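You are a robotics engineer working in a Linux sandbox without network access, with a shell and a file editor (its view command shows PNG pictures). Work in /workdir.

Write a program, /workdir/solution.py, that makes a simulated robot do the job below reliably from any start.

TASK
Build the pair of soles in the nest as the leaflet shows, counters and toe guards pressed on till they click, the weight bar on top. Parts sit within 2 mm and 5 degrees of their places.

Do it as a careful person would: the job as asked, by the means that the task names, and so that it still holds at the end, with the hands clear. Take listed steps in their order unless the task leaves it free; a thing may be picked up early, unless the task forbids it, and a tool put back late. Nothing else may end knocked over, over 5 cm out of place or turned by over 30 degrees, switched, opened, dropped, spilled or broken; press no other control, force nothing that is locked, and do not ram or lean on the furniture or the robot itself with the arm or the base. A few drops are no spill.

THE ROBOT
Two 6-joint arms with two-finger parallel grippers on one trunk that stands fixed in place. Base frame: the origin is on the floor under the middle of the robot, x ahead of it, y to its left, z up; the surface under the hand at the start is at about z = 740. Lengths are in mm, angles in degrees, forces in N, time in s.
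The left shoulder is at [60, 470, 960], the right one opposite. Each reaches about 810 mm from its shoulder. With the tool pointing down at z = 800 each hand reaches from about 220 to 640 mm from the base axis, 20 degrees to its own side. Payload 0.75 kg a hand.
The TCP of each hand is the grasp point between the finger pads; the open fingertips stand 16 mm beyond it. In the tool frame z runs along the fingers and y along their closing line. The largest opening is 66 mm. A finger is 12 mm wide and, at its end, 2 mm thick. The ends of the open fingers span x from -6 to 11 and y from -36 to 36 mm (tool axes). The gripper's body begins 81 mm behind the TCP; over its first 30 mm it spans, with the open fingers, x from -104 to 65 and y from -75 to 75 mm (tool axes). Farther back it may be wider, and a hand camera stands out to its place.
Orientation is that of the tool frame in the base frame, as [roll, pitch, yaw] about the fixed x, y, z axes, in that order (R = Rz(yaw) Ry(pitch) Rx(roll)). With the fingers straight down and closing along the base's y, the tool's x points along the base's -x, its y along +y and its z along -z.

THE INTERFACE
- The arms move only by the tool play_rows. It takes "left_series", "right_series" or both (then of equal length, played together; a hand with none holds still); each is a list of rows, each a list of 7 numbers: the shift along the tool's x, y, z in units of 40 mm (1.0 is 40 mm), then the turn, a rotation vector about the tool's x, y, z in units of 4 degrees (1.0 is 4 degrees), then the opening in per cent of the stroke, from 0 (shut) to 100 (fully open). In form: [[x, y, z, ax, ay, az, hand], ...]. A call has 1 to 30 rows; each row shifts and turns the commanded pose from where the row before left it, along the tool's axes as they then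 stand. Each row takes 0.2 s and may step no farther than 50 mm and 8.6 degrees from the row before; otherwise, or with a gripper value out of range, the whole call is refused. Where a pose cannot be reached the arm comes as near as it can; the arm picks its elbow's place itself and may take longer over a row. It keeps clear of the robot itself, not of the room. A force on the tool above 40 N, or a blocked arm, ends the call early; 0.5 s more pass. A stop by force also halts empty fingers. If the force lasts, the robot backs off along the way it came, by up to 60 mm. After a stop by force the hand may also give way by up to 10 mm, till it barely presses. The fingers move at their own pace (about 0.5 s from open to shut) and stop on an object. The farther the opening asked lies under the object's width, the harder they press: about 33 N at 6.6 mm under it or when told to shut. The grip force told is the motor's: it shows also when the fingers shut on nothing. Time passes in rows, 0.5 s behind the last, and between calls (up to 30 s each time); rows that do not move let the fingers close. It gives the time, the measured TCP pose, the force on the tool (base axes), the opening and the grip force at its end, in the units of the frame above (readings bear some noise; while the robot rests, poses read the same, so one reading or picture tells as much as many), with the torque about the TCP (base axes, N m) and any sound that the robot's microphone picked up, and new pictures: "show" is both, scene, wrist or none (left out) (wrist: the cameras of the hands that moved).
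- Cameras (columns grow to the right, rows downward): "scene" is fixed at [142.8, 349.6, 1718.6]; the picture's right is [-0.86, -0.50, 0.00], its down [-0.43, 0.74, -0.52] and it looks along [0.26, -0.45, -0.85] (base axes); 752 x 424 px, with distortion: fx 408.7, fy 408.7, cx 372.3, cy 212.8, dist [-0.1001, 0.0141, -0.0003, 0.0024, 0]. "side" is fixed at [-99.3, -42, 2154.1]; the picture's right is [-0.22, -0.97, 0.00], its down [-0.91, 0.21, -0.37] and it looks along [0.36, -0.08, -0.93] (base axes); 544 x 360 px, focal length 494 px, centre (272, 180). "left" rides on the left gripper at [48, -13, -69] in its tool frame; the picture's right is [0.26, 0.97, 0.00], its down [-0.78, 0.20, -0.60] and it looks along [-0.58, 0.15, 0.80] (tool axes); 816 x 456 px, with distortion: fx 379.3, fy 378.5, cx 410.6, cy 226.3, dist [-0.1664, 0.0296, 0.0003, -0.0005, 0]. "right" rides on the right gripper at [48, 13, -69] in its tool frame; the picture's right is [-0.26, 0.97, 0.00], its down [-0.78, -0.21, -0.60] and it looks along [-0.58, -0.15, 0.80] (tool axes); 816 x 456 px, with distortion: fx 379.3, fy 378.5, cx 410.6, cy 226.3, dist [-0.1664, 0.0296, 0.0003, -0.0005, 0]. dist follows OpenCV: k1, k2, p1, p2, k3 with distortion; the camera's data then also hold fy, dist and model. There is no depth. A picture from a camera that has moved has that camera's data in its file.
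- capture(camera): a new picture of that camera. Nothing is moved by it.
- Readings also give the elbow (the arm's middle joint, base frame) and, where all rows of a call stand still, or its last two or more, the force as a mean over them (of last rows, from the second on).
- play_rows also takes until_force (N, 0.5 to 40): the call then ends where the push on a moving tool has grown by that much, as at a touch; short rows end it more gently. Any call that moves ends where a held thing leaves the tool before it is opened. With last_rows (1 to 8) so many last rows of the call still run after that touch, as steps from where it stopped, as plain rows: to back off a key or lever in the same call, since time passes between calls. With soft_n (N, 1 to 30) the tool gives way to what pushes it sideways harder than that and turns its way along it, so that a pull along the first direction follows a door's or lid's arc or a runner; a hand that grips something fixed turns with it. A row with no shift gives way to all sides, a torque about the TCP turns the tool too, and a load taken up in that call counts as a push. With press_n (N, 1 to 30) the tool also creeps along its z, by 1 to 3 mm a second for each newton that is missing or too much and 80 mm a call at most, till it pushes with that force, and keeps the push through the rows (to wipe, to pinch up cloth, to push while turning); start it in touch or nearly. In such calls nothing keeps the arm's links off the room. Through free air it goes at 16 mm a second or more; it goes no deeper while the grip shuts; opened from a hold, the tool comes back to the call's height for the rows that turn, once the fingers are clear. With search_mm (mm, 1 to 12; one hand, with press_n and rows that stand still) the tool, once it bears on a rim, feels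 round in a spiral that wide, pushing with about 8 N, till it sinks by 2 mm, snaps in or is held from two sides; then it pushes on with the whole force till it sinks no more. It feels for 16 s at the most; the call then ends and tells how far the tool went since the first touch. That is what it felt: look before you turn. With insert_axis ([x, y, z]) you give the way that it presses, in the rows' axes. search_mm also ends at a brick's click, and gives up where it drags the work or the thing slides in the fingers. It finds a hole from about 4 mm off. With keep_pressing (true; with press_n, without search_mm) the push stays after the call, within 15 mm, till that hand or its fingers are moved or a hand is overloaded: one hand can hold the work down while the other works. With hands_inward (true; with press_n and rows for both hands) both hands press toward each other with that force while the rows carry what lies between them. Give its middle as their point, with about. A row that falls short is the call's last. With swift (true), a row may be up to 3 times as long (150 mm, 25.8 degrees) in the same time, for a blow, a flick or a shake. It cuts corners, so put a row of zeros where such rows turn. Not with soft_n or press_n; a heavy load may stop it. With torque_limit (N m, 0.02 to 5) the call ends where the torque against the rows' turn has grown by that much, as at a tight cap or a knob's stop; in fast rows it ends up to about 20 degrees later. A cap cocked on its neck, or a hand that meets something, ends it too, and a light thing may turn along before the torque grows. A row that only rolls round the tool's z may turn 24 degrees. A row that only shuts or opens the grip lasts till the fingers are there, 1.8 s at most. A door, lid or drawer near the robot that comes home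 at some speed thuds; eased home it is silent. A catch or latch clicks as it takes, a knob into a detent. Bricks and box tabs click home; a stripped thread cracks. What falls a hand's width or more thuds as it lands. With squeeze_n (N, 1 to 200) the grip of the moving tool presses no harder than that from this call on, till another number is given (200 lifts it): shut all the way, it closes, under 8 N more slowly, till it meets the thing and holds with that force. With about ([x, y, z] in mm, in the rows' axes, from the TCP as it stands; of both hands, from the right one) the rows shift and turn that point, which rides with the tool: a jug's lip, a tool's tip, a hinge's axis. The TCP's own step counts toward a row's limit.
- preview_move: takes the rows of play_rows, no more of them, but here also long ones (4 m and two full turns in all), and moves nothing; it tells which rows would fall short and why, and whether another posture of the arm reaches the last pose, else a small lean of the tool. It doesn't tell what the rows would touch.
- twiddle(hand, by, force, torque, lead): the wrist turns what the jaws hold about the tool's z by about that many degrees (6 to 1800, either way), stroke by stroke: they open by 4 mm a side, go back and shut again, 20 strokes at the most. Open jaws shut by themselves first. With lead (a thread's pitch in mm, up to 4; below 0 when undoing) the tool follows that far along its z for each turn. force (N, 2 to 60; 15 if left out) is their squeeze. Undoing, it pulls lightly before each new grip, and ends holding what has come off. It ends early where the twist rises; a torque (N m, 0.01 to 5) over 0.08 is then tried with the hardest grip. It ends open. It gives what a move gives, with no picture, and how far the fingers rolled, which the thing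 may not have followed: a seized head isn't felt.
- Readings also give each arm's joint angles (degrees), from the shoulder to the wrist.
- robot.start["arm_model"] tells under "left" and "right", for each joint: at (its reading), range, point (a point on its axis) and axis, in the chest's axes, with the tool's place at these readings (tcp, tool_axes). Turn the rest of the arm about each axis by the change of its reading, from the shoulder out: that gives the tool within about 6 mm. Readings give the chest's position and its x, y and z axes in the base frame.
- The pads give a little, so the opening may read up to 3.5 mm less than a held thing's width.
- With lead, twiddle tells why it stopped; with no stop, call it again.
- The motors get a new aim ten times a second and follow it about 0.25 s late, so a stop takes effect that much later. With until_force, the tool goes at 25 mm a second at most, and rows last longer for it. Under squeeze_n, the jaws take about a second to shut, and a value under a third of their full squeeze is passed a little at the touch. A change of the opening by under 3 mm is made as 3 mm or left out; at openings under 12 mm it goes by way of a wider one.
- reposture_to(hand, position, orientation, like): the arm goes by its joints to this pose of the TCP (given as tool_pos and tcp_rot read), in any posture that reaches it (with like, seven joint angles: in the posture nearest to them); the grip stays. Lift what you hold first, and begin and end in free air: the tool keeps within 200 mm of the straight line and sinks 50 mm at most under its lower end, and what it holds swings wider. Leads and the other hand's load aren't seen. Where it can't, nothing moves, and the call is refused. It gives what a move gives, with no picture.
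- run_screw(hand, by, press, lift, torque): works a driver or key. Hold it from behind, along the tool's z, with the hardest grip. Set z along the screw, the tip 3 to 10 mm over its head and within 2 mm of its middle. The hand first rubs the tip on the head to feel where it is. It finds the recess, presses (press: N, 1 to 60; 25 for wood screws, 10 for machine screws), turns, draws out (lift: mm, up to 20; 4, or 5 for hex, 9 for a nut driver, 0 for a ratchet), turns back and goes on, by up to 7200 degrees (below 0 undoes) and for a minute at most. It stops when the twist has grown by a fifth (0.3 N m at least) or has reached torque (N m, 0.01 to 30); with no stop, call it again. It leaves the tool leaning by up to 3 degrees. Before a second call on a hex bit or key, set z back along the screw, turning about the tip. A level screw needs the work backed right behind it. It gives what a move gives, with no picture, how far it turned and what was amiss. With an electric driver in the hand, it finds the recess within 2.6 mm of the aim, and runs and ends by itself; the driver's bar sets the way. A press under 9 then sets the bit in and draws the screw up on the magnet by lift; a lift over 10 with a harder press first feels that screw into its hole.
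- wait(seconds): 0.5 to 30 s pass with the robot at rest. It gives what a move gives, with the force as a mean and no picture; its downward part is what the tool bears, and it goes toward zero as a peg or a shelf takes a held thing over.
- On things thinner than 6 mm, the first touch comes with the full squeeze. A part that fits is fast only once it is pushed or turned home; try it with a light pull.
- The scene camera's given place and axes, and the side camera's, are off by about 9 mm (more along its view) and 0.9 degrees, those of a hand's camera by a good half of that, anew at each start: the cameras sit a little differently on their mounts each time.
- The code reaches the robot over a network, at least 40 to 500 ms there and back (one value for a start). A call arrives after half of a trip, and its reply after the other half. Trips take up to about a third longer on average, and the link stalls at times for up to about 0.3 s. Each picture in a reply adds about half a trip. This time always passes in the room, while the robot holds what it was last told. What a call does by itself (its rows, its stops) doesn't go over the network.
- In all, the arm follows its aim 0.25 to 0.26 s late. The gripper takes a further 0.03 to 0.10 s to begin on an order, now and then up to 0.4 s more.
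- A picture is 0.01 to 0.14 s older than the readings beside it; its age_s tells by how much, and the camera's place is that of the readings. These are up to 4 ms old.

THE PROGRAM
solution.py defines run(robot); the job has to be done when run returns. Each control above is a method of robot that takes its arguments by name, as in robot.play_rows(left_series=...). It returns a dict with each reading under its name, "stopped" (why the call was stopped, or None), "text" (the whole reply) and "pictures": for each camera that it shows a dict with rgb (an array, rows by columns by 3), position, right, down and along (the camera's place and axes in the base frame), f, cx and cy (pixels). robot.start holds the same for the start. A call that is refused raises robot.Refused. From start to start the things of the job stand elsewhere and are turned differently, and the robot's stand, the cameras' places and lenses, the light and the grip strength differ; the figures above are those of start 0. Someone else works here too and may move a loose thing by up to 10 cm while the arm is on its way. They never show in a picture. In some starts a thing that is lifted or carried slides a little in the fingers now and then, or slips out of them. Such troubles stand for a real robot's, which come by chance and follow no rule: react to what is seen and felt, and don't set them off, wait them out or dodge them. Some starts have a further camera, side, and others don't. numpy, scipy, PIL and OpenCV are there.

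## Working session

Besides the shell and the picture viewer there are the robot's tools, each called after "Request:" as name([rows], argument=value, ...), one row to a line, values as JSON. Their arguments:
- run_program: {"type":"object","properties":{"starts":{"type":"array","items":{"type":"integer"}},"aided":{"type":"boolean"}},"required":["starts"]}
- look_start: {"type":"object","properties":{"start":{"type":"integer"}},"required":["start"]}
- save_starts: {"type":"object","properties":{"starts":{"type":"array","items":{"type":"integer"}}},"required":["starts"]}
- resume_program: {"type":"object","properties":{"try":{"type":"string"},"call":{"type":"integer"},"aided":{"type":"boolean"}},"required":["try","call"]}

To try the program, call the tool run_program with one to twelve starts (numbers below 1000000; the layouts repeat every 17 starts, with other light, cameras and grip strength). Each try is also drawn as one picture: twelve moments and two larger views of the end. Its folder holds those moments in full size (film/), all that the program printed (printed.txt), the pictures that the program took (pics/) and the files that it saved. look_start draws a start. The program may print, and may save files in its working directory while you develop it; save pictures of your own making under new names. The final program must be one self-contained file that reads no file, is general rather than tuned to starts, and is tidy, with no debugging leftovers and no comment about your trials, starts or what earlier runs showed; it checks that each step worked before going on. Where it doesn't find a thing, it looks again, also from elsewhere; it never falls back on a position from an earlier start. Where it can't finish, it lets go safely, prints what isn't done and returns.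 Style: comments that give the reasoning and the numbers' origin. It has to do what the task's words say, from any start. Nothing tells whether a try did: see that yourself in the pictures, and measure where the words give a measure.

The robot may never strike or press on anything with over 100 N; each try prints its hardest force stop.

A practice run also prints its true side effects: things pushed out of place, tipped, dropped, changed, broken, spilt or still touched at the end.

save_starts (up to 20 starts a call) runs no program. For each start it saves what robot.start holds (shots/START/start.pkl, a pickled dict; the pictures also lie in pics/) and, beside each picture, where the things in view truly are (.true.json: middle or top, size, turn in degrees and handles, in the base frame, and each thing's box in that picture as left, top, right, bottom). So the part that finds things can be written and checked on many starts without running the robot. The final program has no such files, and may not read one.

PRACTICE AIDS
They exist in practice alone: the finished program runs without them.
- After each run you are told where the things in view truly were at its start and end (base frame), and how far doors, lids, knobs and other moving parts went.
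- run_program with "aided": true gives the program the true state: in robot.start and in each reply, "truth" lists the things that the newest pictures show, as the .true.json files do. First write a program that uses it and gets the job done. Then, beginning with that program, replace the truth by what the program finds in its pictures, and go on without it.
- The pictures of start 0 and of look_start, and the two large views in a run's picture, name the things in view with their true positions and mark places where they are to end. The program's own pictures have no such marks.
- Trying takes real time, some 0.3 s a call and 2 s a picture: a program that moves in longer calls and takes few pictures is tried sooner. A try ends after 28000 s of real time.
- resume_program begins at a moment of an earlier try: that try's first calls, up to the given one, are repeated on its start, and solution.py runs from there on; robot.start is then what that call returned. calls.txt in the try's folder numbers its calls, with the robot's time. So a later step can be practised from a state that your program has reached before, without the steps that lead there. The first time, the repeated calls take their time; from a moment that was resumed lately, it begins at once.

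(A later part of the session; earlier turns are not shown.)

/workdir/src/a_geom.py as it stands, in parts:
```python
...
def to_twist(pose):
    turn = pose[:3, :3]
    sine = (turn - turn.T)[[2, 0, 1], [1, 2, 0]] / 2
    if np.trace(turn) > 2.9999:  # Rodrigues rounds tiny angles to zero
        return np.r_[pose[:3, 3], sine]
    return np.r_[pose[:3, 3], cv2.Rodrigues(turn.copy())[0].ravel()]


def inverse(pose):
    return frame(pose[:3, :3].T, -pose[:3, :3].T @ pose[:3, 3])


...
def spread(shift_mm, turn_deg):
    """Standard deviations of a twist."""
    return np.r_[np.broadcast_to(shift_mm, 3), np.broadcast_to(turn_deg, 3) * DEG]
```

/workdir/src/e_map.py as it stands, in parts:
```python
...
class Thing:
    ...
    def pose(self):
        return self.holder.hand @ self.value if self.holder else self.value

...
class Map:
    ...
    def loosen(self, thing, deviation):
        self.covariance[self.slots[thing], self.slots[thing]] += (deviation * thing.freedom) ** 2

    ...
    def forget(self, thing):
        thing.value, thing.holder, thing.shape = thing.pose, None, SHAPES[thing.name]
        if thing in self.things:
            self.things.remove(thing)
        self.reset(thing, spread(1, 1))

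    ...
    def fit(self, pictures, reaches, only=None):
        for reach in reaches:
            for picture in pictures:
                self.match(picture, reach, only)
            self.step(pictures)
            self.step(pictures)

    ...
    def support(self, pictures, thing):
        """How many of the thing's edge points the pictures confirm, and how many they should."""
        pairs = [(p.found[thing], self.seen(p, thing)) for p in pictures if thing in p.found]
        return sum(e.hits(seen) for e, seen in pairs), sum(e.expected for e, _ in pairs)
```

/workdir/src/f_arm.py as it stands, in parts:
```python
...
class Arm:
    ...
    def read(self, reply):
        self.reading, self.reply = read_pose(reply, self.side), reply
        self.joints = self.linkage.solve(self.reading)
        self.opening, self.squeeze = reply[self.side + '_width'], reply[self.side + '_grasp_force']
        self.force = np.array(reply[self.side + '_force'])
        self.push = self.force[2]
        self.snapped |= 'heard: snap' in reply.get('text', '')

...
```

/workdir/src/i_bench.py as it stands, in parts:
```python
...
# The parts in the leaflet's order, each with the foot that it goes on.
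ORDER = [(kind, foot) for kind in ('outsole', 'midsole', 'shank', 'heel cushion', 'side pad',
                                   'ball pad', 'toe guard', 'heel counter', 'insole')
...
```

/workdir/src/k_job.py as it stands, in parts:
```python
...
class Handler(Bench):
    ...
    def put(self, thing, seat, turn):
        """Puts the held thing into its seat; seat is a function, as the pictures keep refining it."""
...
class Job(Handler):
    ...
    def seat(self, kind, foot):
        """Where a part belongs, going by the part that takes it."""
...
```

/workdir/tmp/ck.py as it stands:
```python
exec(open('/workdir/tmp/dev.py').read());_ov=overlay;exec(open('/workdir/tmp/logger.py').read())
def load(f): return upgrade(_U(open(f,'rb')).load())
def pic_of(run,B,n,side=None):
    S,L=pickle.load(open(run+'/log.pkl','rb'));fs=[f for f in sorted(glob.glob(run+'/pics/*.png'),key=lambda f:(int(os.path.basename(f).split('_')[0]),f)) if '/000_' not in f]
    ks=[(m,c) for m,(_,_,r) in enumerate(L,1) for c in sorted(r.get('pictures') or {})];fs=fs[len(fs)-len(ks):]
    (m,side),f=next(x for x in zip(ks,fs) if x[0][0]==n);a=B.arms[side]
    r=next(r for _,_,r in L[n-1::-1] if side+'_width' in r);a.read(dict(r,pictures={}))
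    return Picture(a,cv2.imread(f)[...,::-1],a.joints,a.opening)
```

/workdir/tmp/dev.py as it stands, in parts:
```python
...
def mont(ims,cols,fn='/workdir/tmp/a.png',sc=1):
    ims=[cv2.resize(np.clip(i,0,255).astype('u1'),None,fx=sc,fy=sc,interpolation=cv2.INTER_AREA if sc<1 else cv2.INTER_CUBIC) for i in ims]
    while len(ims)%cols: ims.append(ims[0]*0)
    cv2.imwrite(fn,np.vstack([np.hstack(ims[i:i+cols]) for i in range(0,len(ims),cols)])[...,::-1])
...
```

```bash
cd /workdir; for r in 025_start19 025_start26 025_start27 025_start29 025_start20 025_start21 025_start31; do echo == $r; grep -E "toe guard|heel counter|press|snap|  down| after" runs/$r/out.txt | awk '/toe guard/{p=1} /insole/{p=0} p' | sed -E 's/ +/ /g' | cut -c1-130 | head -60; done
```

```text
== 025_start19
 34 121 left toe guard [ 591.81 -142.08 740. ]
 34 121 right toe guard [ 632.91 -355.33 740.14]
 34 121 left heel counter [729.65 163.36 739.98]
 34 121 right heel counter [ 540.85 -335.85 740.02]
 51 194 after (466, 469) [1.59 0.27] [-0.26 -0.58 0.21 -0.03 0.03 -0.56] [367.36 -54.84 748.16]
 69 233 after (451, 452) [1.53 0.43] [ 0.56 -0.12 0.17 -0.19 -0.11 0.71] [ 367.35 -155.19 748.07]
 87 264 down [1.51 3.39] 0.0
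 92 281 after (569, 569) [0.47 0.29] [-0.08 0.45 0.1 0.03 0.12 0. ] [366.53 -53.83 752.14]
 110 313 down [0.98 4.09] 2.0
 114 324 after (546, 546) [0.76 4.58] [-0.57 -0.34 2.3 -0.12 1.36 0.11] [ 366.39 -155.89 754.27]
 135 360 down [1.3 4.41] 0.1
 139 370 after (569, 569) [0.66 4.17] [-0.57 -0.27 2.04 -0.45 1.25 -0.01] [ 366.25 -156.73 754.13]
 154 395 down [0.96 3.61] -0.4
 158 406 after (554, 554) [0.6 0.6] [-0.22 -0.18 0.29 -0.16 0.17 0.22] [ 366.36 -156.58 752.33]
 227 556 after (79, 80) [ 0.24 -0.3 ] [-0.18 0.17 -0.31 0. 0.06 0. ] [297.92 -53.39 757.48]
 255 607 after (80, 80) [ 0.1 -0.22] [-0.1 0.03 -0.42 -0.73 -0.11 -0. ] [ 297.88 -156.28 757.53]
 271 645 after (80, 80) [0.76 0.04] [-0.76 0.08 -0.06 -0.17 -0.53 -0. ] [407.39 -38.78 757.72]
 285 679 after (80, 80) [ 0.38 -0.14] [-0.38 -0.01 -0.23 -0.52 -0.04 -0. ] [ 407.47 -172.1 757.68]
 321 778 after (80, 80) [0.89 0.02] [-0.77 0.22 -0.17 0. 0.58 0.49] [416.03 -70.77 757.65]
 339 816 after (80, 80) [ 0.65 -0.17] [-0.16 -0.55 -0.33 -0.82 0.06 0.25] [ 417.08 -139.66 757.58]
 339 816 toe guard left [ 591.28 -142.42 739.88] cost 30.55 right 10.0
 339 816 carry left toe guard [ 591.28 -142.42 739.88] right [280. 60. 740.] -90.0
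 348 839 toe guard left [279.51 59.3 740. ] cost 2.21 right -20.0
 371 883 down [0.57 4.09] 1.5
 377 891 press 10 [1.8, 3.2, 12.3] [464.76 -63.25 786.15] False
 378 893 press 15 [4.4, 8.4, 15.5] [464.68 -63.57 785.95] False
 ## heard: snap
 379 894 press 20 [8.1, 12.8, 19.0] [464.32 -63.73 785.74] True
 384 906 after (140, 172) [0.94 0.65] [-0.18 0.73 -0.38 -0.93 1.94 -0.42] [446.74 -56.12 757.5 ]
 384 906 RESULT toe guard left True
 384 906 toe guard right [ 631.42 -356.47 740.1 ] cost 1.85 right 20.0
 399 941 down [2.07 1.39] 2.2
 ## heard: snap
 405 949 press 10 [6.5, 6.7, 12.9] [ 463.76 -164.03 784.7 ] True
 410 961 after (147, 176) [1.53 0.45] [-0.52 0.13 -0.35 0.69 1.54 1.59] [ 447.12 -156.08 757.61]
 410 961 RESULT toe guard right True
 410 961 heel counter left [730.68 162.05 739.95] cost inf None None
 410 961 carry left heel counter [730.68 162.05 739.95] left [240. 80. 740.] 135.0
 428 1006 heel counter left [238.2 79.81 740. ] cost 1.47 right -10.0
 452 1056 down [0.53 1.42] 0.5
 ## heard: snap
 458 1064 press 10 [1.6, 3.5, 13.6] [270.21 -65.04 793.79] True
 463 1076 after (148, 175) [ 1.31 -0.17] [ 0.51 0.11 -0.27 0.21 0.03 -1.54] [297.07 -54.69 757.52]
 463 1076 RESULT heel counter left True
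 463 1076 heel counter right [ 539.49 -336.76 739.92] cost 0.03 right 0.0
 479 1106 down [1.12 0.3 ] 4.7
 480 1108 press 10 [1.9, 4.3, 9.1] [ 270.84 -143.89 791.3 ] False
 481 1109 press 15 [1.9, 3.1, 12.7] [ 270.66 -144.19 791.21] False
 482 1111 press 20 [-1.0, 1.0, 14.6] [ 270.46 -144.4 791.12] False
 483 1112 press 25 [2.8, 6.5, 23.1] [ 270.55 -144.39 790.91] False
 484 1114 press 30 [5.4, 11.3, 26.0] [ 270.44 -144.49 790.81] False
 485 1115 press 35 [2.8, 6.5, 28.2] [ 270.24 -144.58 790.71] False
 492 1126 down [0.43 0.56] 0.4
 494 1129 press 10 [-0.7, 3.3, 8.4] [ 270.05 -145.23 791.75] False
 495 1130 press 15 [-0.7, 0.9, 9.3] [ 269.97 -145.34 791.46] False
 496 1132 press 20 [0.5, 4.6, 16.1] [ 269.67 -145.14 790.95] False
 497 1133 press 25 [0.7, 4.5, 19.3] [ 269.57 -145.24 790.85] False
 498 1135 press 30 [4.7, 10.1, 26.0] [ 269.48 -145.24 790.76] False
 499 1136 press 35 [1.5, 6.8, 30.2] [ 269.38 -145.44 790.66] False
 508 1150 down [0.57 1. ] 1.7
== 025_start26
 34 120 left toe guard [ 528.65 -133.05 740.03]
 34 120 right toe guard [ 537.66 -256.57 740.25]
 34 120 left heel counter [475.71 70.54 740.26]
 34 120 right heel counter [ 513.69 -370.13 740.1 ]
 61 204 after (474, 480) [1.07 0.38] [-0.53 -0.07 0.16 -0.26 -0.04 -0.45] [ 319.33 -105.62 748.18]
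 78 241 after (450, 451) [1.78 0.27] [ 0.1 0.13 0.19 -0.02 0.04 0.94] [ 320.3 -206.4 748.13]
 122 323 down [0.75 2.45] 0.7
 126 333 after (582, 582) [0.6 0.33] [-0.38 -0.25 0.12 -0.13 0.11 0.12] [ 319.04 -106.67 752.19]
 153 376 down [0.96 4.57] 2.8
 157 387 after (532, 532) [1.26 5.1 ] [-1.08 0.02 2.55 -0.34 1.51 0.21] [ 319.41 -207.17 754.52]
 175 416 down [1.39 4.79] 1.0
 179 426 after (570, 570) [1.1 4.9] [-0.98 -0.09 2.43 -0.57 1.44 0.17] [ 319. -207.87 754.46]
 198 457 down [1.59 5.66] 1.8
 251 542 down [0.94 4.13] 3.1
 255 552 after (540, 540) [0.86 4.4 ] [-0.49 -0.48 2.13 0.42 1.33 -0.12] [ 319.67 -207.88 754.15]
 268 575 down [0.7 3.34] 1.9
 272 584 after (530, 530) [0.37 0.44] [ 0.06 -0.21 0.21 -0.35 0.06 0.09] [ 319.77 -207.73 752.17]
 365 795 after (80, 80) [ 0.86 -0.12] [ 0.46 -0.73 -0.24 0.04 -0.46 -0. ] [ 250.97 -108.3 757.67]
 386 839 after (80, 80) [ 0.59 -0.08] [ 0.3 0.51 -0.23 0.14 -0.59 0. ] [ 251.69 -206.96 757.71]
 401 880 after (80, 80) [ 0.53 -0.18] [-0.14 0.51 -0.3 0.09 0.65 0. ] [360.22 -90.62 757.46]
 418 916 after (80, 80) [ 0.34 -0.24] [-0.28 0.18 -0.26 -0.14 0.03 0. ] [ 361.02 -222.85 757.64]
 454 996 after (80, 80) [ 0.74 -0. ] [ 0.49 -0.39 -0.15 0.46 -0.39 -0.46] [ 370.02 -123.28 757.68]
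 480 1046 after (80, 80) [ 0.88 -0.17] [ 0.8 0.25 -0.27 0.37 0.22 -0.22] [ 370.9 -190.64 757.65]
 480 1046 toe guard left [ 528.83 -131.74 740. ] cost 1.88 right -20.0
 496 1074 down [1.49 2.31] 1.6
 502 1081 press 10 [4.6, 7.6, 12.3] [ 417.55 -114.31 787.65] False
 503 1083 press 15 [4.1, 5.9, 15.9] [ 417.13 -114.92 787.19] False
 ## heard: snap
 504 1084 press 20 [8.3, 12.1, 18.7] [ 416.97 -114.92 787.11] True
 509 1096 after (147, 171) [0.6 0.52] [-0.04 -0.16 -0.64 -1.06 2.12 -0.92] [ 399.25 -106.04 757.23]
 509 1096 RESULT toe guard left True
 509 1096 toe guard right [ 538.6 -255.15 740.1 ] cost 1.6 right 0.0
 528 1132 down [1.2 2.7] 2.0
 534 1140 press 10 [-0.1, -1.1, 15.1] [ 418.38 -206.06 784.59] False
 535 1141 press 15 [4.1, 2.4, 18.8] [ 418.27 -206.17 784.49] False
 ## heard: snap
 536 1143 press 20 [4.8, 3.5, 25.7] [ 418.76 -206.15 784.08] True
 541 1154 after (153, 174) [0.45 0.38] [-0.19 0.37 -0.5 -0.48 1.87 -0.08] [ 399.26 -206.97 757.43]
 541 1154 RESULT toe guard right True
 541 1154 heel counter left [475.3 71.54 740.02] cost 19.28 left 10.0
 541 1154 carry left heel counter [475.3 71.54 740.02] left [280. 20. 740.] 0.0
 555 1189 heel counter left [279.82 18.7 740. ] cost 1.25 right 0.0
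 574 1228 down [0.95 1.63] 1.2
 576 1232 press 10 [1.2, 4.0, 10.3] [ 236.92 -132.47 791.12] False
 577 1233 press 15 [1.8, 4.1, 16.8] [ 237. -132.67 790.91] False
 578 1234 press 20 [2.2, 7.2, 18.8] [ 237.31 -132.85 790.82] False
 579 1236 press 25 [4.0, 11.9, 23.0] [ 237.42 -133.15 790.82] False
 580 1237 press 30 [1.8, 4.8, 25.8] [ 237.2 -133.54 790.42] False
 581 1239 press 35 [2.0, 10.2, 31.0] [ 237.43 -133.81 790.24] False
 590 1251 down [1.09 0.85] 1.9
 ## heard: snap
 591 1253 press 10 [0.4, -2.2, 9.0] [ 237.65 -131.35 790.44] True
 596 1264 after (162, 174) [ 1.78 -0.1 ] [-0.09 -0.25 -0.16 0.07 0.08 -2.19] [ 249.76 -106.44 757.71]
 596 1264 RESULT heel counter left True
 596 1264 heel counter right [ 515.09 -369.4 740. ] cost 1.42 right 0.0
 620 1304 down [0.77 1.2 ] 1.0
 ## heard: snap
 625 1310 press 10 [1.4, 1.9, 18.9] [ 232.33 -184.18 791.89] True
 630 1322 after (129, 168) [ 0.27 -0.27] [ 0.09 0.25 -0.35 -0.15 -0.03 0.01] [ 249.79 -206.75 757.58]
 630 1322 RESULT heel counter right True
== 025_start27
 34 120 left toe guard [529.14 -17.98 740.42]
 34 120 right toe guard [ 529.94 -229.5 740.15]
 34 120 left heel counter [594.43 177.98 740.1 ]
 34 120 right heel counter [ 583.46 -462.97 740.24]
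 52 191 after (474, 478) [1.72 0.23] [ 0.41 -0.27 0.17 0.04 -0.03 -0.81] [ 316.91 -102.87 748.26]
 86 248 after (444, 447) [1.82 0.43] [-0.22 0.16 0.24 -0.32 0.02 0.93] [ 316.91 -203.14 748.28]
 124 319 down [1.14 3.62] 2.2
 128 329 after (569, 569) [0.45 0.45] [-0.19 -0.01 0.16 -0.11 0.16 0.23] [ 316.7 -103.44 752.34]
 161 380 down [1.22 4.57] 1.7
 165 391 after (541, 541) [1.18 5.18] [-1.01 -0.23 2.54 0.21 1.57 0.2 ] [ 316.28 -204.69 754.71]
 190 432 down [1.16 4.54] 1.0
 194 443 after (562, 562) [0.81 4.42] [-0.65 0.05 2.2 -0.18 1.32 0.18] [ 316.52 -204.72 754.38]
 247 537 down [1.78 4.65] -0.9
 251 548 after (571, 571) [0.5 0.13] [-0.42 0.01 -0.05 -0.26 0.06 -0.13] [ 316.3 -204. 752.15]
 319 693 after (80, 80) [0.74 0.01] [-0.7 0.23 -0.1 -0.01 0.39 0. ] [ 248.06 -105.83 757.96]
 334 726 after (79, 80) [ 0.36 -0.1 ] [-0.07 0.36 -0.35 0.89 -0.37 0. ] [ 247.71 -203.86 757.73]
 355 772 after (80, 80) [ 0.34 -0.18] [-0.18 0.29 -0.24 0.31 -0.11 0. ] [358.25 -87.36 757.66]
 372 809 after (80, 80) [ 0.31 -0.19] [-0.3 -0.05 -0.21 0.1 -0.1 0. ] [ 357.63 -218.96 757.8 ]
 410 909 after (80, 80) [ 0.45 -0.03] [ 0.14 0.41 -0.19 0.66 -0.35 -0.04] [ 367.58 -119.17 757.74]
 427 944 after (80, 80) [ 0.61 -0.13] [-0.33 0.28 -0.29 0.49 0.44 0.68] [ 366.22 -186.72 757.74]
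 427 944 toe guard left [529.39 -17.68 740.28] cost 11.85 right -20.0
 453 990 down [0.93 2.75] 0.9
 ## heard: snap
 458 996 press 10 [-2.1, -9.8, 11.8] [ 415.23 -107.79 787.25] True
 463 1007 after (146, 169) [0.87 0.53] [ 0.06 0.4 -0.25 0.41 1.66 1.21] [ 396.81 -103.49 757.7 ]
 463 1007 RESULT toe guard left True
 463 1007 toe guard right [ 530.46 -229.43 740.15] cost 0.66 right -10.0
 478 1033 down [2.5 2.8] 0.3
 484 1041 press 10 [0.5, 1.6, 15.4] [ 415.52 -197.08 785.67] False
 485 1042 press 15 [2.9, 2.8, 17.0] [ 415.22 -197.4 785.27] False
 ## heard: snap
 486 1044 press 20 [1.4, 3.6, 21.1] [ 415.13 -197.43 784.76] True
 491 1055 after (156, 173) [2.74 0.73] [-0.79 0.47 0.44 0.26 0.54 3.08] [ 396.74 -202.7 758.49]
 491 1055 RESULT toe guard right True
 491 1055 heel counter left [595.58 177.74 740.1 ] cost inf None None
 491 1055 carry left heel counter [595.58 177.74 740.1 ] left [240. 20. 740.] 90.0
 502 1085 heel counter left [237.36 19.27 740. ] cost 1.56 right 0.0
 521 1124 down [1.43 2.17] 0.4
 ## heard: snap
 527 1132 press 10 [1.0, 1.4, 18.0] [ 234.38 -127.96 790.45] True
 532 1143 after (154, 176) [0.74 0.05] [ 0.25 -0.04 -0.04 0.01 0.18 -0.89] [ 247.81 -102.43 757.85]
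 532 1143 RESULT heel counter left True
 532 1143 heel counter right [ 583.73 -463.36 740.08] cost 2.29 right 10.0
 550 1176 down [1.09 0.98] 2.3
 ## heard: snap
 553 1180 press 10 [-1.5, 1.4, 12.3] [ 235.54 -179.15 792.49] True
 558 1191 after (147, 173) [ 1.29 -0.04] [-0.44 0.65 -0.14 0.03 0.2 -0.94] [ 247.2 -204.81 757.84]
 558 1191 RESULT heel counter right True
 591 1260 down [0.82 5.91] 0.5
 600 1277 after (205, 217) [ 0.48 -0.46] [ 0.34 -0.16 -1.45 -1.78 0.07 0.1 ] [ 318.11 -103.09 764.44]
 616 1308 down [1.67 4.95] 0.7
 634 1337 after (205, 216) [0.67 0.11] [-0.47 0.21 -0.43 0.73 0.18 -0.14] [ 317.32 -204.02 765.52]
 650 1370 down [0.67 0.87] -2.6
 655 1382 after (241, 254) [ 0.78 -0.11] [ 0.07 0.43 -0.35 -0.09 -0.21 -0.25] [ 317.13 -153.23 769.53]
== 025_start29
 34 137 left toe guard [578.79 139.71 739.99]
 34 137 right toe guard [578.17 42.09 740.08]
 34 137 left heel counter [516.76 249.04 740. ]
 34 137 right heel counter [ 556.97 -211.27 740.03]
 61 222 after (457, 458) [1.83 0.4 ] [-0.46 -0.38 0.21 0.28 0.04 -0.77] [367.84 97.71 748.02]
 85 280 after (450, 450) [1.62 0.42] [ 0.22 0.51 0.11 -0.35 -0.08 0.63] [368.64 -2.48 747.97]
 106 324 down [1.07 4.02] 1.0
 110 336 after (524, 524) [0.95 0.22] [-0.76 0.48 0.02 0.35 0.01 0.05] [367.2 98.1 751.85]
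 128 380 down [1.18 2.26] -0.9
 132 392 after (563, 563) [0.94 0.47] [-0.42 0.04 0.13 -0.52 -0.03 0.45] [367.83 -3.27 751.99]
 196 550 after (80, 80) [ 0.84 -0.24] [ 0.84 0.07 -0.38 -0.17 -0.51 -0. ] [299.52 97.91 757.32]
 214 596 after (80, 80) [ 0.2 -0.09] [ 0.11 0.17 -0.13 -0.13 0.04 0. ] [299.63 -4.11 757.65]
 232 642 after (80, 80) [ 0.65 -0.19] [-0.15 -0.63 -0.29 0.37 0.37 -0. ] [408.6 112.67 757.39]
 250 687 after (80, 80) [ 0.45 -0.12] [-0.37 -0.26 -0.2 0.43 -0.05 0. ] [409.39 -18.47 757.57]
 271 739 after (80, 80) [ 0.61 -0.31] [-0.49 -0.3 -0.39 0.24 0.21 0.18] [417.26 81.04 757.32]
 295 795 after (80, 80) [ 0.68 -0.2 ] [-0.32 0.51 -0.33 0.57 -0.22 0.27] [417.99 13.41 757.46]
 295 795 toe guard left [578.53 140.39 739.95] cost 4.2 left -20.0
 311 831 down [0.78 1.71] 0.0
 317 841 press 10 [0.4, -0.9, 11.4] [460.03 112.66 785.75] False
 318 843 press 15 [3.6, -4.6, 12.8] [459.68 113.19 785.36] False
 ## heard: snap
 319 844 press 20 [10.1, -9.6, 18.6] [459.31 113.28 785.28] True
 324 858 after (147, 183) [0.88 0.79] [-0.15 -0.38 -0.49 0.69 2.68 0.78] [447.36 97.03 757.18]
 324 858 RESULT toe guard left True
 324 858 toe guard right [578.58 43.11 739.99] cost 7.27 left -35.0
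 337 886 down [0.61 1.59] 1.5
 342 895 press 10 [4.3, -4.1, 11.6] [462.38 14.94 788.48] False
 343 896 press 15 [12.4, -12.7, 15.4] [462.2 15.35 788.29] False
 344 898 press 20 [9.9, -12.9, 18.4] [462. 16.05 788.16] False
 345 900 press 25 [14.6, -16.6, 22.2] [461.61 16.93 787.47] False
 346 902 press 30 [13.0, -15.0, 24.1] [460.96 18.4 787.01] False
 ## stopped stopped in row 4 (left hand): the force on the tool passed its limit at 43 N (the readings are from after the stop); t
 347 904 SETBACK stopped in row 4 (left hand): the force on the tool passed its limit at 43 N (the readings are from after the sto
 355 921 toe guard right [442.03 221.55 740. ] cost 4.0 left 28.0
 377 976 down [1.18 2.91] 0.1
 379 980 press 10 [8.8, -10.5, 7.8] [461.56 19.72 785.07] False
 380 982 press 15 [8.4, -10.7, 10.0] [461.04 20.68 784.47] False
 381 984 press 20 [18.1, -20.1, 13.5] [460.74 21.36 784.67] False
 382 986 press 25 [22.1, -22.9, 17.7] [460.93 22.47 784.43] False
 383 987 press 30 [17.1, -19.6, 22.2] [460.76 23.33 784.36] False
 ## stopped stopped in row 2 (left hand): the force on the tool passed its limit at 41 N (the readings are from after the stop); t
 384 989 SETBACK stopped in row 2 (left hand): the force on the tool passed its limit at 41 N (the readings are from after the sto
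 391 1009 toe guard right [441.03 218.54 740. ] cost 5.03 left -35.0
 409 1052 down [2.12 3.83] 0.8
 415 1062 press 10 [6.2, -9.8, 9.0] [466.09 8.66 786.55] False
 416 1064 press 15 [16.1, -19.8, 13.0] [465.83 9.35 786.38] False
 ## heard: snap
 417 1066 press 20 [15.3, -20.5, 17.5] [465.58 9.61 786.37] True
 422 1079 after (151, 163) [0.87 0.01] [-0.12 -0.5 -0.09 0.13 0.09 0.7 ] [448.38 -2.28 757.72]
 422 1079 RESULT toe guard right True
 422 1079 heel counter left [516.41 249.9 739.93] cost 0.23 left 0.0
 439 1118 down [0.54 1.04] 1.0
 ## heard: snap
 443 1125 press 10 [3.4, -5.7, 16.5] [271.68 85.55 792.05] True
 448 1138 after (159, 181) [0.71 0.1 ] [ 0.4 0.02 -0.03 0.15 -0.23 0.55] [298.89 98.01 757.59]
 448 1138 RESULT heel counter left True
 448 1138 heel counter right [ 558.12 -210.13 739.81] cost 1.63 right 0.0
 471 1190 down [0.8 2.69] 2.1
 ## heard: snap
 477 1199 press 10 [-0.7, -2.2, 12.0] [278.8 19.1 792.41] True
== 025_start20
 34 118 left toe guard [493.09 77.82 740.35]
 34 118 right toe guard [ 531.61 -204.67 740.03]
 34 118 left heel counter [652.71 241.58 740.01]
 34 118 right heel counter [ 488.3 -320.31 740.07]
 67 211 after (478, 482) [1.92 0.22] [ 0.18 0.09 0.1 -0.12 -0.04 -1.03] [320.01 -56.24 748.1 ]
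 96 278 after (445, 445) [1.95 0.3 ] [ 0.28 -0.21 0.16 -0.14 -0.05 0.98] [ 319.77 -157.3 748.13]
 161 390 down [0.81 3.58] 0.0
 166 407 after (585, 585) [0.75 0.17] [-0.2 -0.33 0.06 0.07 0.06 -0.23] [319.84 -55.53 752.12]
 193 461 down [0.38 2.94] 0.6
 197 471 after (539, 540) [0.72 0.43] [-0.34 -0.34 0.24 0.12 0.1 -0.17] [ 319.73 -157.26 752.22]
 270 631 after (79, 79) [ 0.83 -0.17] [-0.78 0.29 -0.27 0.37 0.05 -0. ] [251.29 -54.36 757.6 ]
 288 668 after (80, 80) [0.58 0.08] [ 0.37 -0.45 -0.07 0.08 -0.55 0. ] [ 251.87 -157.87 757.93]
 309 714 after (65, 80) [ 1.01 -0.76] [ 0.07 -1. -1.26 -2.73 0.51 0.01] [361.08 -39.63 756.6 ]
 330 758 after (80, 80) [ 0.43 -0.28] [-0.03 0.42 -0.3 0.06 -0.09 0. ] [ 361.54 -171.77 757.67]
 351 807 after (80, 80) [1.19 0.14] [ 0.82 0.5 -0.1 0.47 -0.71 -0.96] [369.33 -71.06 757.8 ]
 367 842 after (80, 80) [ 0.54 -0.05] [-0.53 -0.11 -0.28 0.07 0.73 0.03] [ 369.7 -140.04 757.69]
 367 842 toe guard left [493.29 79.42 740.11] cost 6.21 left -35.0
 382 873 down [0.68 1.26] 1.7
 387 880 press 10 [5.8, -9.9, 8.3] [416.13 -47.97 786.04] False
 388 881 press 15 [13.0, -20.3, 10.6] [415.8 -47. 786.04] False
 ## heard: snap
 ## stopped stopped in row 4 (left hand): the force on the tool passed its limit at 40 N (the readings are from after the stop); t
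 389 882 SETBACK stopped in row 4 (left hand): the force on the tool passed its limit at 40 N (the readings are from after the sto
 396 896 toe guard left [402.84 59.69 740. ] cost 3.83 left 28.0
 418 948 down [2.7 6.26] -0.3
 441 988 down [ 0.8 -0.23] -2.5
 442 990 press 10 [-5.2, 2.3, 4.3] [418.52 -49.66 787.18] False
 443 992 press 15 [6.2, -16.3, 9.8] [417.6 -49.58 786.78] False
 444 993 press 20 [10.3, -23.4, 13.5] [416.88 -49.6 786.79] False
 ## stopped stopped in row 3 (left hand): the force on the tool passed its limit at 40 N (the readings are from after the stop); t
 445 994 SETBACK stopped in row 3 (left hand): the force on the tool passed its limit at 40 N (the readings are from after the sto
 453 1015 toe guard left [490.11 19.61 740. ] cost 6.07 left -28.0
 458 1039 hunt left toe guard 3 [477.68 21.64 761.63]
 458 1039 toe guard left [477.68 21.64 761.63] cost 5.96 left -35.0
 475 1069 down [1.92 0.4 ] 0.7
 476 1071 press 10 [2.9, -5.8, 3.4] [416.59 -47.65 787.5 ] False
 477 1072 press 15 [8.2, -14.1, 9.6] [416.58 -47.35 787.3 ] False
 478 1074 press 20 [4.5, -10.4, 12.7] [416.65 -46.78 787.3 ] False
 ## stopped stopped in row 4 (left hand): the force on the tool passed its limit at 40 N (the readings are from after the stop); t
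 479 1075 SETBACK stopped in row 4 (left hand): the force on the tool passed its limit at 40 N (the readings are from after the st
 486 1089 toe guard left [404.5 62.74 740. ] cost 5.56 left -28.0
 490 1102 hunt left toe guard 3 [401.66 61.8 762.46]
 490 1102 toe guard left [401.66 61.8 762.46] cost 5.67 left 28.0
 505 1138 down [4.06 2.34] -1.2
 510 1145 press 10 [11.5, -15.5, 10.8] [414.46 -41.97 786.56] False
 511 1147 press 15 [13.2, -19.7, 12.0] [414.34 -41.38 786.36] False
 ## stopped stopped in row 4 (left hand): the force on the tool passed its limit at 40 N (the readings are from after the stop); t
 512 1148 SETBACK stopped in row 4 (left hand): the force on the tool passed its limit at 40 N (the readings are from after the st
 518 1164 hunt left toe guard 3 False
 522 1182 hunt left toe guard 4 False
 534 1221 hunt left toe guard 12 False
 547 1264 hunt left toe guard 12 False
 560 1308 hunt left toe guard 12 False
 573 1353 hunt left toe guard 12 False
 586 1399 hunt left toe guard 12 False
 599 1444 hunt left toe guard 12 False
 612 1489 hunt left toe guard 12 False
 625 1534 hunt left toe guard 12 False
 638 1581 hunt left toe guard 12 False
 651 1625 hunt left toe guard 12 False
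== 025_start21
 34 124 left toe guard [524.94 73.74 740.21]
 34 124 right toe guard [529.89 -22.28 740.12]
 34 124 left heel counter [482.88 276.69 739.93]
 34 124 right heel counter [ 484.35 -260.93 740.01]
 50 187 after (440, 446) [1.5 0.27] [ 0.48 -0.2 0.13 0.05 0.08 -0.7 ] [317.7 46.31 748.09]
 81 265 after (441, 441) [1.82 0.15] [-0.12 0.09 0.05 -0.16 0. 0.98] [318.01 -54.31 748. ]
 110 318 down [1.6 2.2] -0.4
 114 328 after (566, 567) [0.85 0.09] [-0.49 0.56 0.01 0.04 0.04 0.08] [317.26 47.98 751.89]
 136 371 down [0.49 3.28] -0.9
 140 382 after (563, 563) [0.58 0.14] [-0.39 -0.23 -0.03 -0.22 -0.04 -0.11] [317.28 -54.79 751.95]
 195 504 after (80, 80) [1.38 5.35] [ 1.06 -0.41 2.75 -3.73 -9.3 -0.31] [248.67 46.52 760.69]
== 025_start31
 33 119 left toe guard [ 513.18 -218.75 740.21]
 33 119 right toe guard [ 507.96 -452.78 740.21]
 33 119 left heel counter [478.11 66.8 740.21]
 33 119 right heel counter [ 682.1 -551.41 739.9 ]
 111 398 after (456, 460) [1.9 0.27] [-0.19 -0.07 0.06 -0.01 -0.12 -1.03] [ 319.55 -155.68 747.96]
 131 439 after (452, 452) [1.41 1.55] [-0.08 -0.27 0.81 -0.99 -0.09 0.65] [ 319.6 -256.66 748.68]
 156 496 down [1.15 3.99] 2.2
 160 506 after (555, 555) [0.57 0.21] [-0.47 -0.27 0.05 0.01 0.09 0.03] [ 319.12 -156.45 751.9 ]
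 180 540 down [1.5 4.54] -0.1
 184 551 after (547, 547) [1.1 4.81] [-0.88 0. 2.43 -0.24 1.42 0.26] [ 318.38 -257.43 754.78]
```

```bash
cd /workdir; cat > tmp/v1.py <<'E'
exec(open('/workdir/tmp/ck.py').read())
run='/workdir/runs/029_start19'
ims=[cv2.imread(run+'/o/%04d.jpg'%n)[...,::-1] for n in (478,546,581,595)]
mont(ims,2)
E
python tmp/v1.py; for r in 025_start19 025_start26 025_start27 025_start29; do ls runs/$r; done | sort | uniq -c; cat tmp/tr.py
```

```text
      4 calls.txt
      4 ck
      4 film
      4 film.png
      4 log.pkl
      4 o
      4 out.txt
      4 pics
      4 printed.txt
      4 solution.py
import json,glob
def truth(i):
    out={}
    for f in sorted(glob.glob(f'/workdir/shots/{i}/pics/000_*.true.json')):
        for t in json.load(open(f))['things']:
            out[(t['name'],tuple(t['centre']))]=t
    return list(out.values())
```

View /workdir/tmp/a.png

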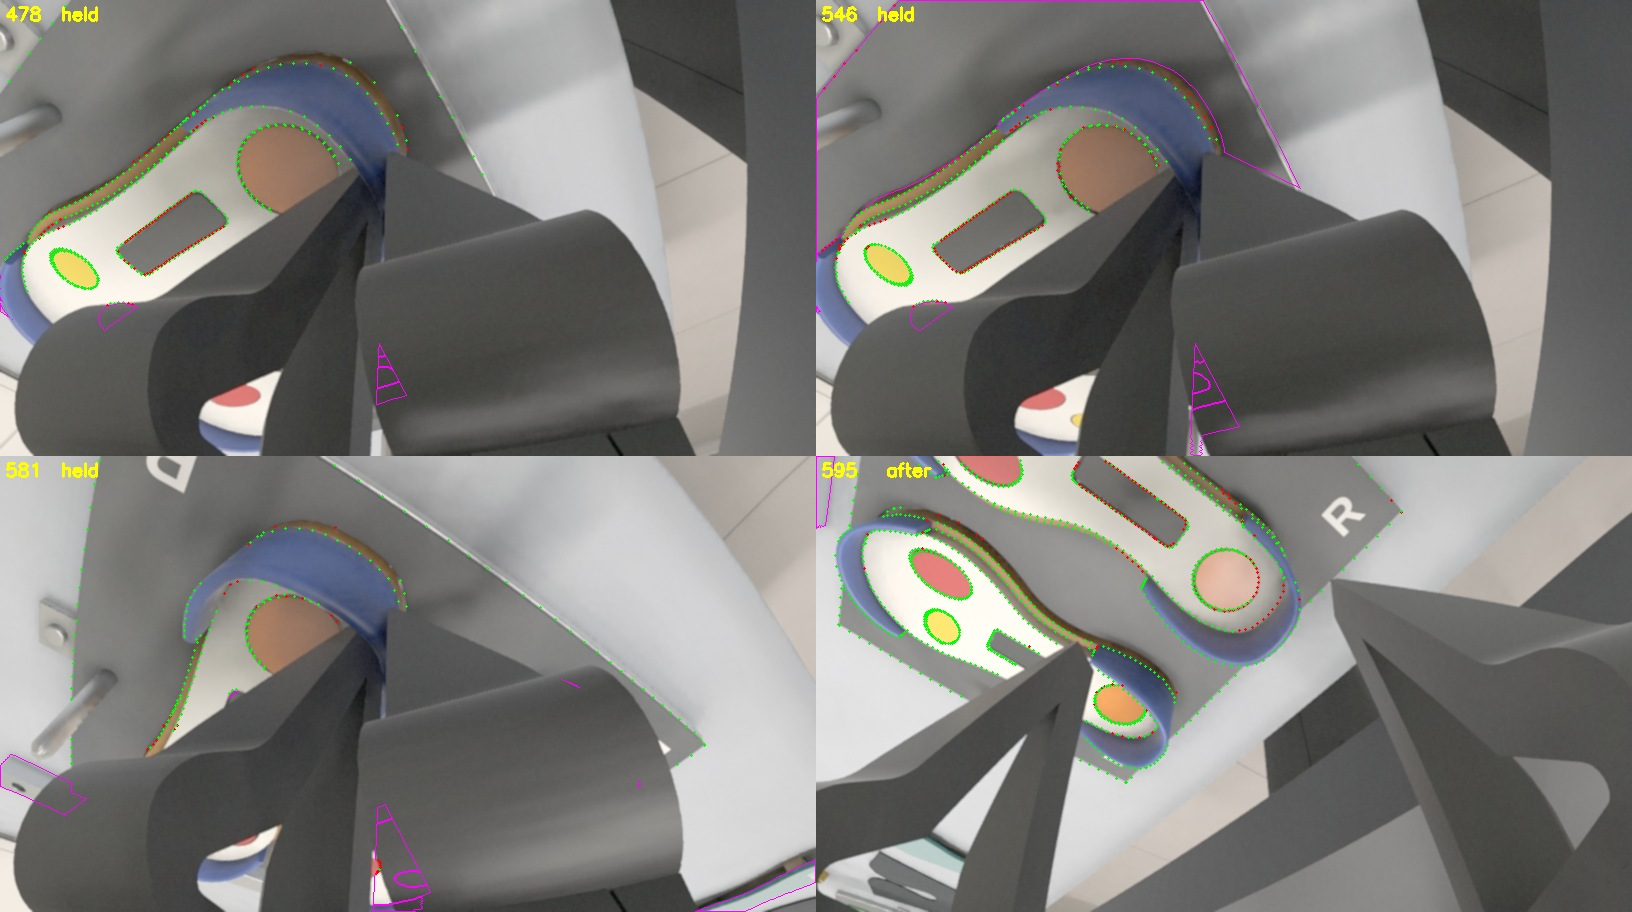

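```bash
cd /workdir; cat > tmp/v2.py <<'E'
exec(open('/workdir/tmp/ck.py').read())
import copy
run='/workdir/runs/029_start19'
S,L=pickle.load(open(run+'/log.pkl','rb'))
print(len(L))
class FR: pass
for n in (471,476,478,490,496,499,512,521,524,537,543,546,568,576,581,594,595):
    B=load(run+'/ck/0463_1075.5.pkl');W=B.map
    pic=pic_of(run,B,n-463)
    wall=next(t for t in B.parts if t.name=='right heel counter')
    if n<590: W.forget(wall)
    else: W.put(wall,B.seat('heel counter','right'),spread(2,2))
    right=[t for (k,f),t in B.built.items() if f=='right']
    before={t:t.pose.copy() for t in right}
    for t in right: W.loosen(t,spread((2,2,2),(2,2,2)))
    W.fit([pic],(12,8,5,3,3))
    o=[B.built[k,'right'] for k in ('outsole','midsole','heel cushion')]
    print(n,*[ (to_twist(inverse(before[t])@t.pose)/spread(1,1),W.support([pic],t)) for t in o],W.support([pic],B.nest))
E
python tmp/v2.py 2>&1 | sed -E 's/array//g; s/ +/ /g'
```

```text
132
471 (([-0.11, 0.07, 0.03, 0.06, -0.07, -0.03]), (79, 108)) (([-0.41, -0.12, 0.4 , -0.24, 0.1 , 0.03]), (191, 223)) (([-0.01, 0.21, -0.15, -0.03, -0.05, -0. ]), (16, 34)) (28, 81)
476 (([-1.26, -0.1 , 1.72, -0.14, 0.96, -0.02]), (78, 106)) (([ 0.21, -0.06, -0.01, -0.19, -0.06, -0.21]), (174, 218)) (([ 1.69, 1.06, -2.13, 3.42, 3.44, -0. ]), (19, 32)) (35, 73)
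478 (([-2.22, 0.33, 0.4 , 0.74, -2.65, 0.31]), (66, 104)) (([ 0.08, -0.09, -0.09, -0.17, -0.05, -0.05]), (163, 192)) (([ 0.32, 0.42, -0.56, 0.29, 0.36, 0. ]), (25, 26)) (29, 56)
490 (([-1.22, 0.3 , 0.93, 0.97, 0.07, 0.44]), (76, 107)) (([-1.35, -0.29, 0.54, -0.21, 0.12, 0.33]), (181, 225)) (([-0.46, -0.54, -0.95, 0.14, -0.19, -0. ]), (21, 37)) (33, 79)
496 (([-1.61, 0.19, 1.13, -0.31, 0.5 , 0.53]), (70, 104)) (([-0.73, -0.08, 0.34, -0.2 , -0.05, 0.26]), (173, 214)) (([ 0.61, 0.14, -1.81, 2.85, 3.15, -0. ]), (20, 30)) (35, 74)
499 (([-3.66, 0.07, 0.95, -1.1 , -0.62, 0.54]), (67, 103)) (([-0.41, -0.03, 0.05, -0.09, -0.01, 0.19]), (165, 195)) (([ 0.3 , -0.1 , -1.17, 0.48, -0.21, -0. ]), (28, 28)) (26, 53)
512 (([-1.64, 0.57, 1.61, 1.65, 0.17, 0.53]), (80, 109)) (([-1.66, 0.06, 1.52, 1.47, 0.01, 0.64]), (181, 229)) (([-0.42, -0.66, -0.64, 0.93, 0.68, 0. ]), (23, 40)) (38, 80)
521 (([-2.25, 0.2 , 1.37, -0. , 0.61, 0.66]), (67, 103)) (([-0.8 , 0.17, 0.8 , 1.49, -0.3 , 0.57]), (172, 212)) (([ 0.64, -0.12, -1.85, 3.92, 4.05, -0. ]), (19, 30)) (27, 69)
524 (([-2.78, 0.33, 0.57, 0.62, -1.35, 0.81]), (59, 103)) (([-1.01, -0.1 , -0.26, -0.09, -0.05, 0.77]), (168, 194)) (([-0.3 , -0.85, -1.55, 0.48, -0.32, -0. ]), (25, 26)) (19, 54)
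537 (([-1.53, -0.21, 0.94, 0.42, 0.32, 0.25]), (70, 106)) (([-1.43, -0.59, 0.62, -0.1 , 0.15, 0.12]), (179, 221)) (([ 0.98, -0.35, -2.63, 0.82, 0.56, 0. ]), (6, 20)) (26, 73)
543 (([-2.88, -0.04, 1.21, 0.44, -0.67, 0.26]), (63, 103)) (([-0.26, -0.43, -0.39, -0. , -0.14, 0.04]), (178, 215)) (([-0.05, -0.32, -1.19, 1.89, 1.38, -0. ]), (23, 29)) (25, 59)
546 (([-2.14, 0.75, -0.26, 0.43, -1.95, 0.56]), (68, 103)) (([-1.57, 0.66, -0.09, -0.09, -0.05, 0.68]), (170, 195)) (([-1.57, -0.02, -0.92, 0.47, 0.46, 0. ]), (26, 26)) (23, 62)
568 (([-1.62, 0.46, 0.63, 0.39, 0.14, 0.2 ]), (52, 78)) (([-0.14, 0.23, -0.16, 0.23, -1.07, 0.27]), (42, 73)) (([-0.83, 0.4 , -0.49, 0.34, 0.19, 0. ]), (13, 26)) (63, 104)
576 (([-2.63, 0.36, 0.89, 0.24, 0.97, 0.15]), (49, 75)) (([ 1.38, 0.34, -1.15, 1.73, -1.75, 0.59]), (43, 70)) (([-0.93, 0.32, -0.36, 0.16, -0.49, -0. ]), (14, 25)) (57, 92)
581 (([-4.1 , -0.36, 0.61, -3.06, -0.47, 0.36]), (30, 68)) (([-0.35, -0.25, 0.08, -0.11, -1.17, 0.42]), (40, 61)) (([-0.14, -0.14, -1.33, 1.9 , -1.49, 0. ]), (20, 22)) (54, 68)
594 (([-1.95, -0.03, 1.6 , 0.02, 0.72, 0.31]), (107, 109)) (([-2.26, -0.2 , 1.33, 0.14, 0.83, 0.24]), (280, 281)) (([-1.81, -0.03, 0.08, 0.43, 1.19, -0. ]), (40, 40)) (96, 175)
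595 (([-1.65, 0.19, 1.16, 0.72, 0.84, 0.15]), (43, 48)) (([-2.32, -0.21, 1.5 , 0.02, 0.94, 0.3 ]), (171, 174)) (([-2.96, 0.09, 0.98, 0.49, 0.39, 0. ]), (33, 40)) (72, 139)
```

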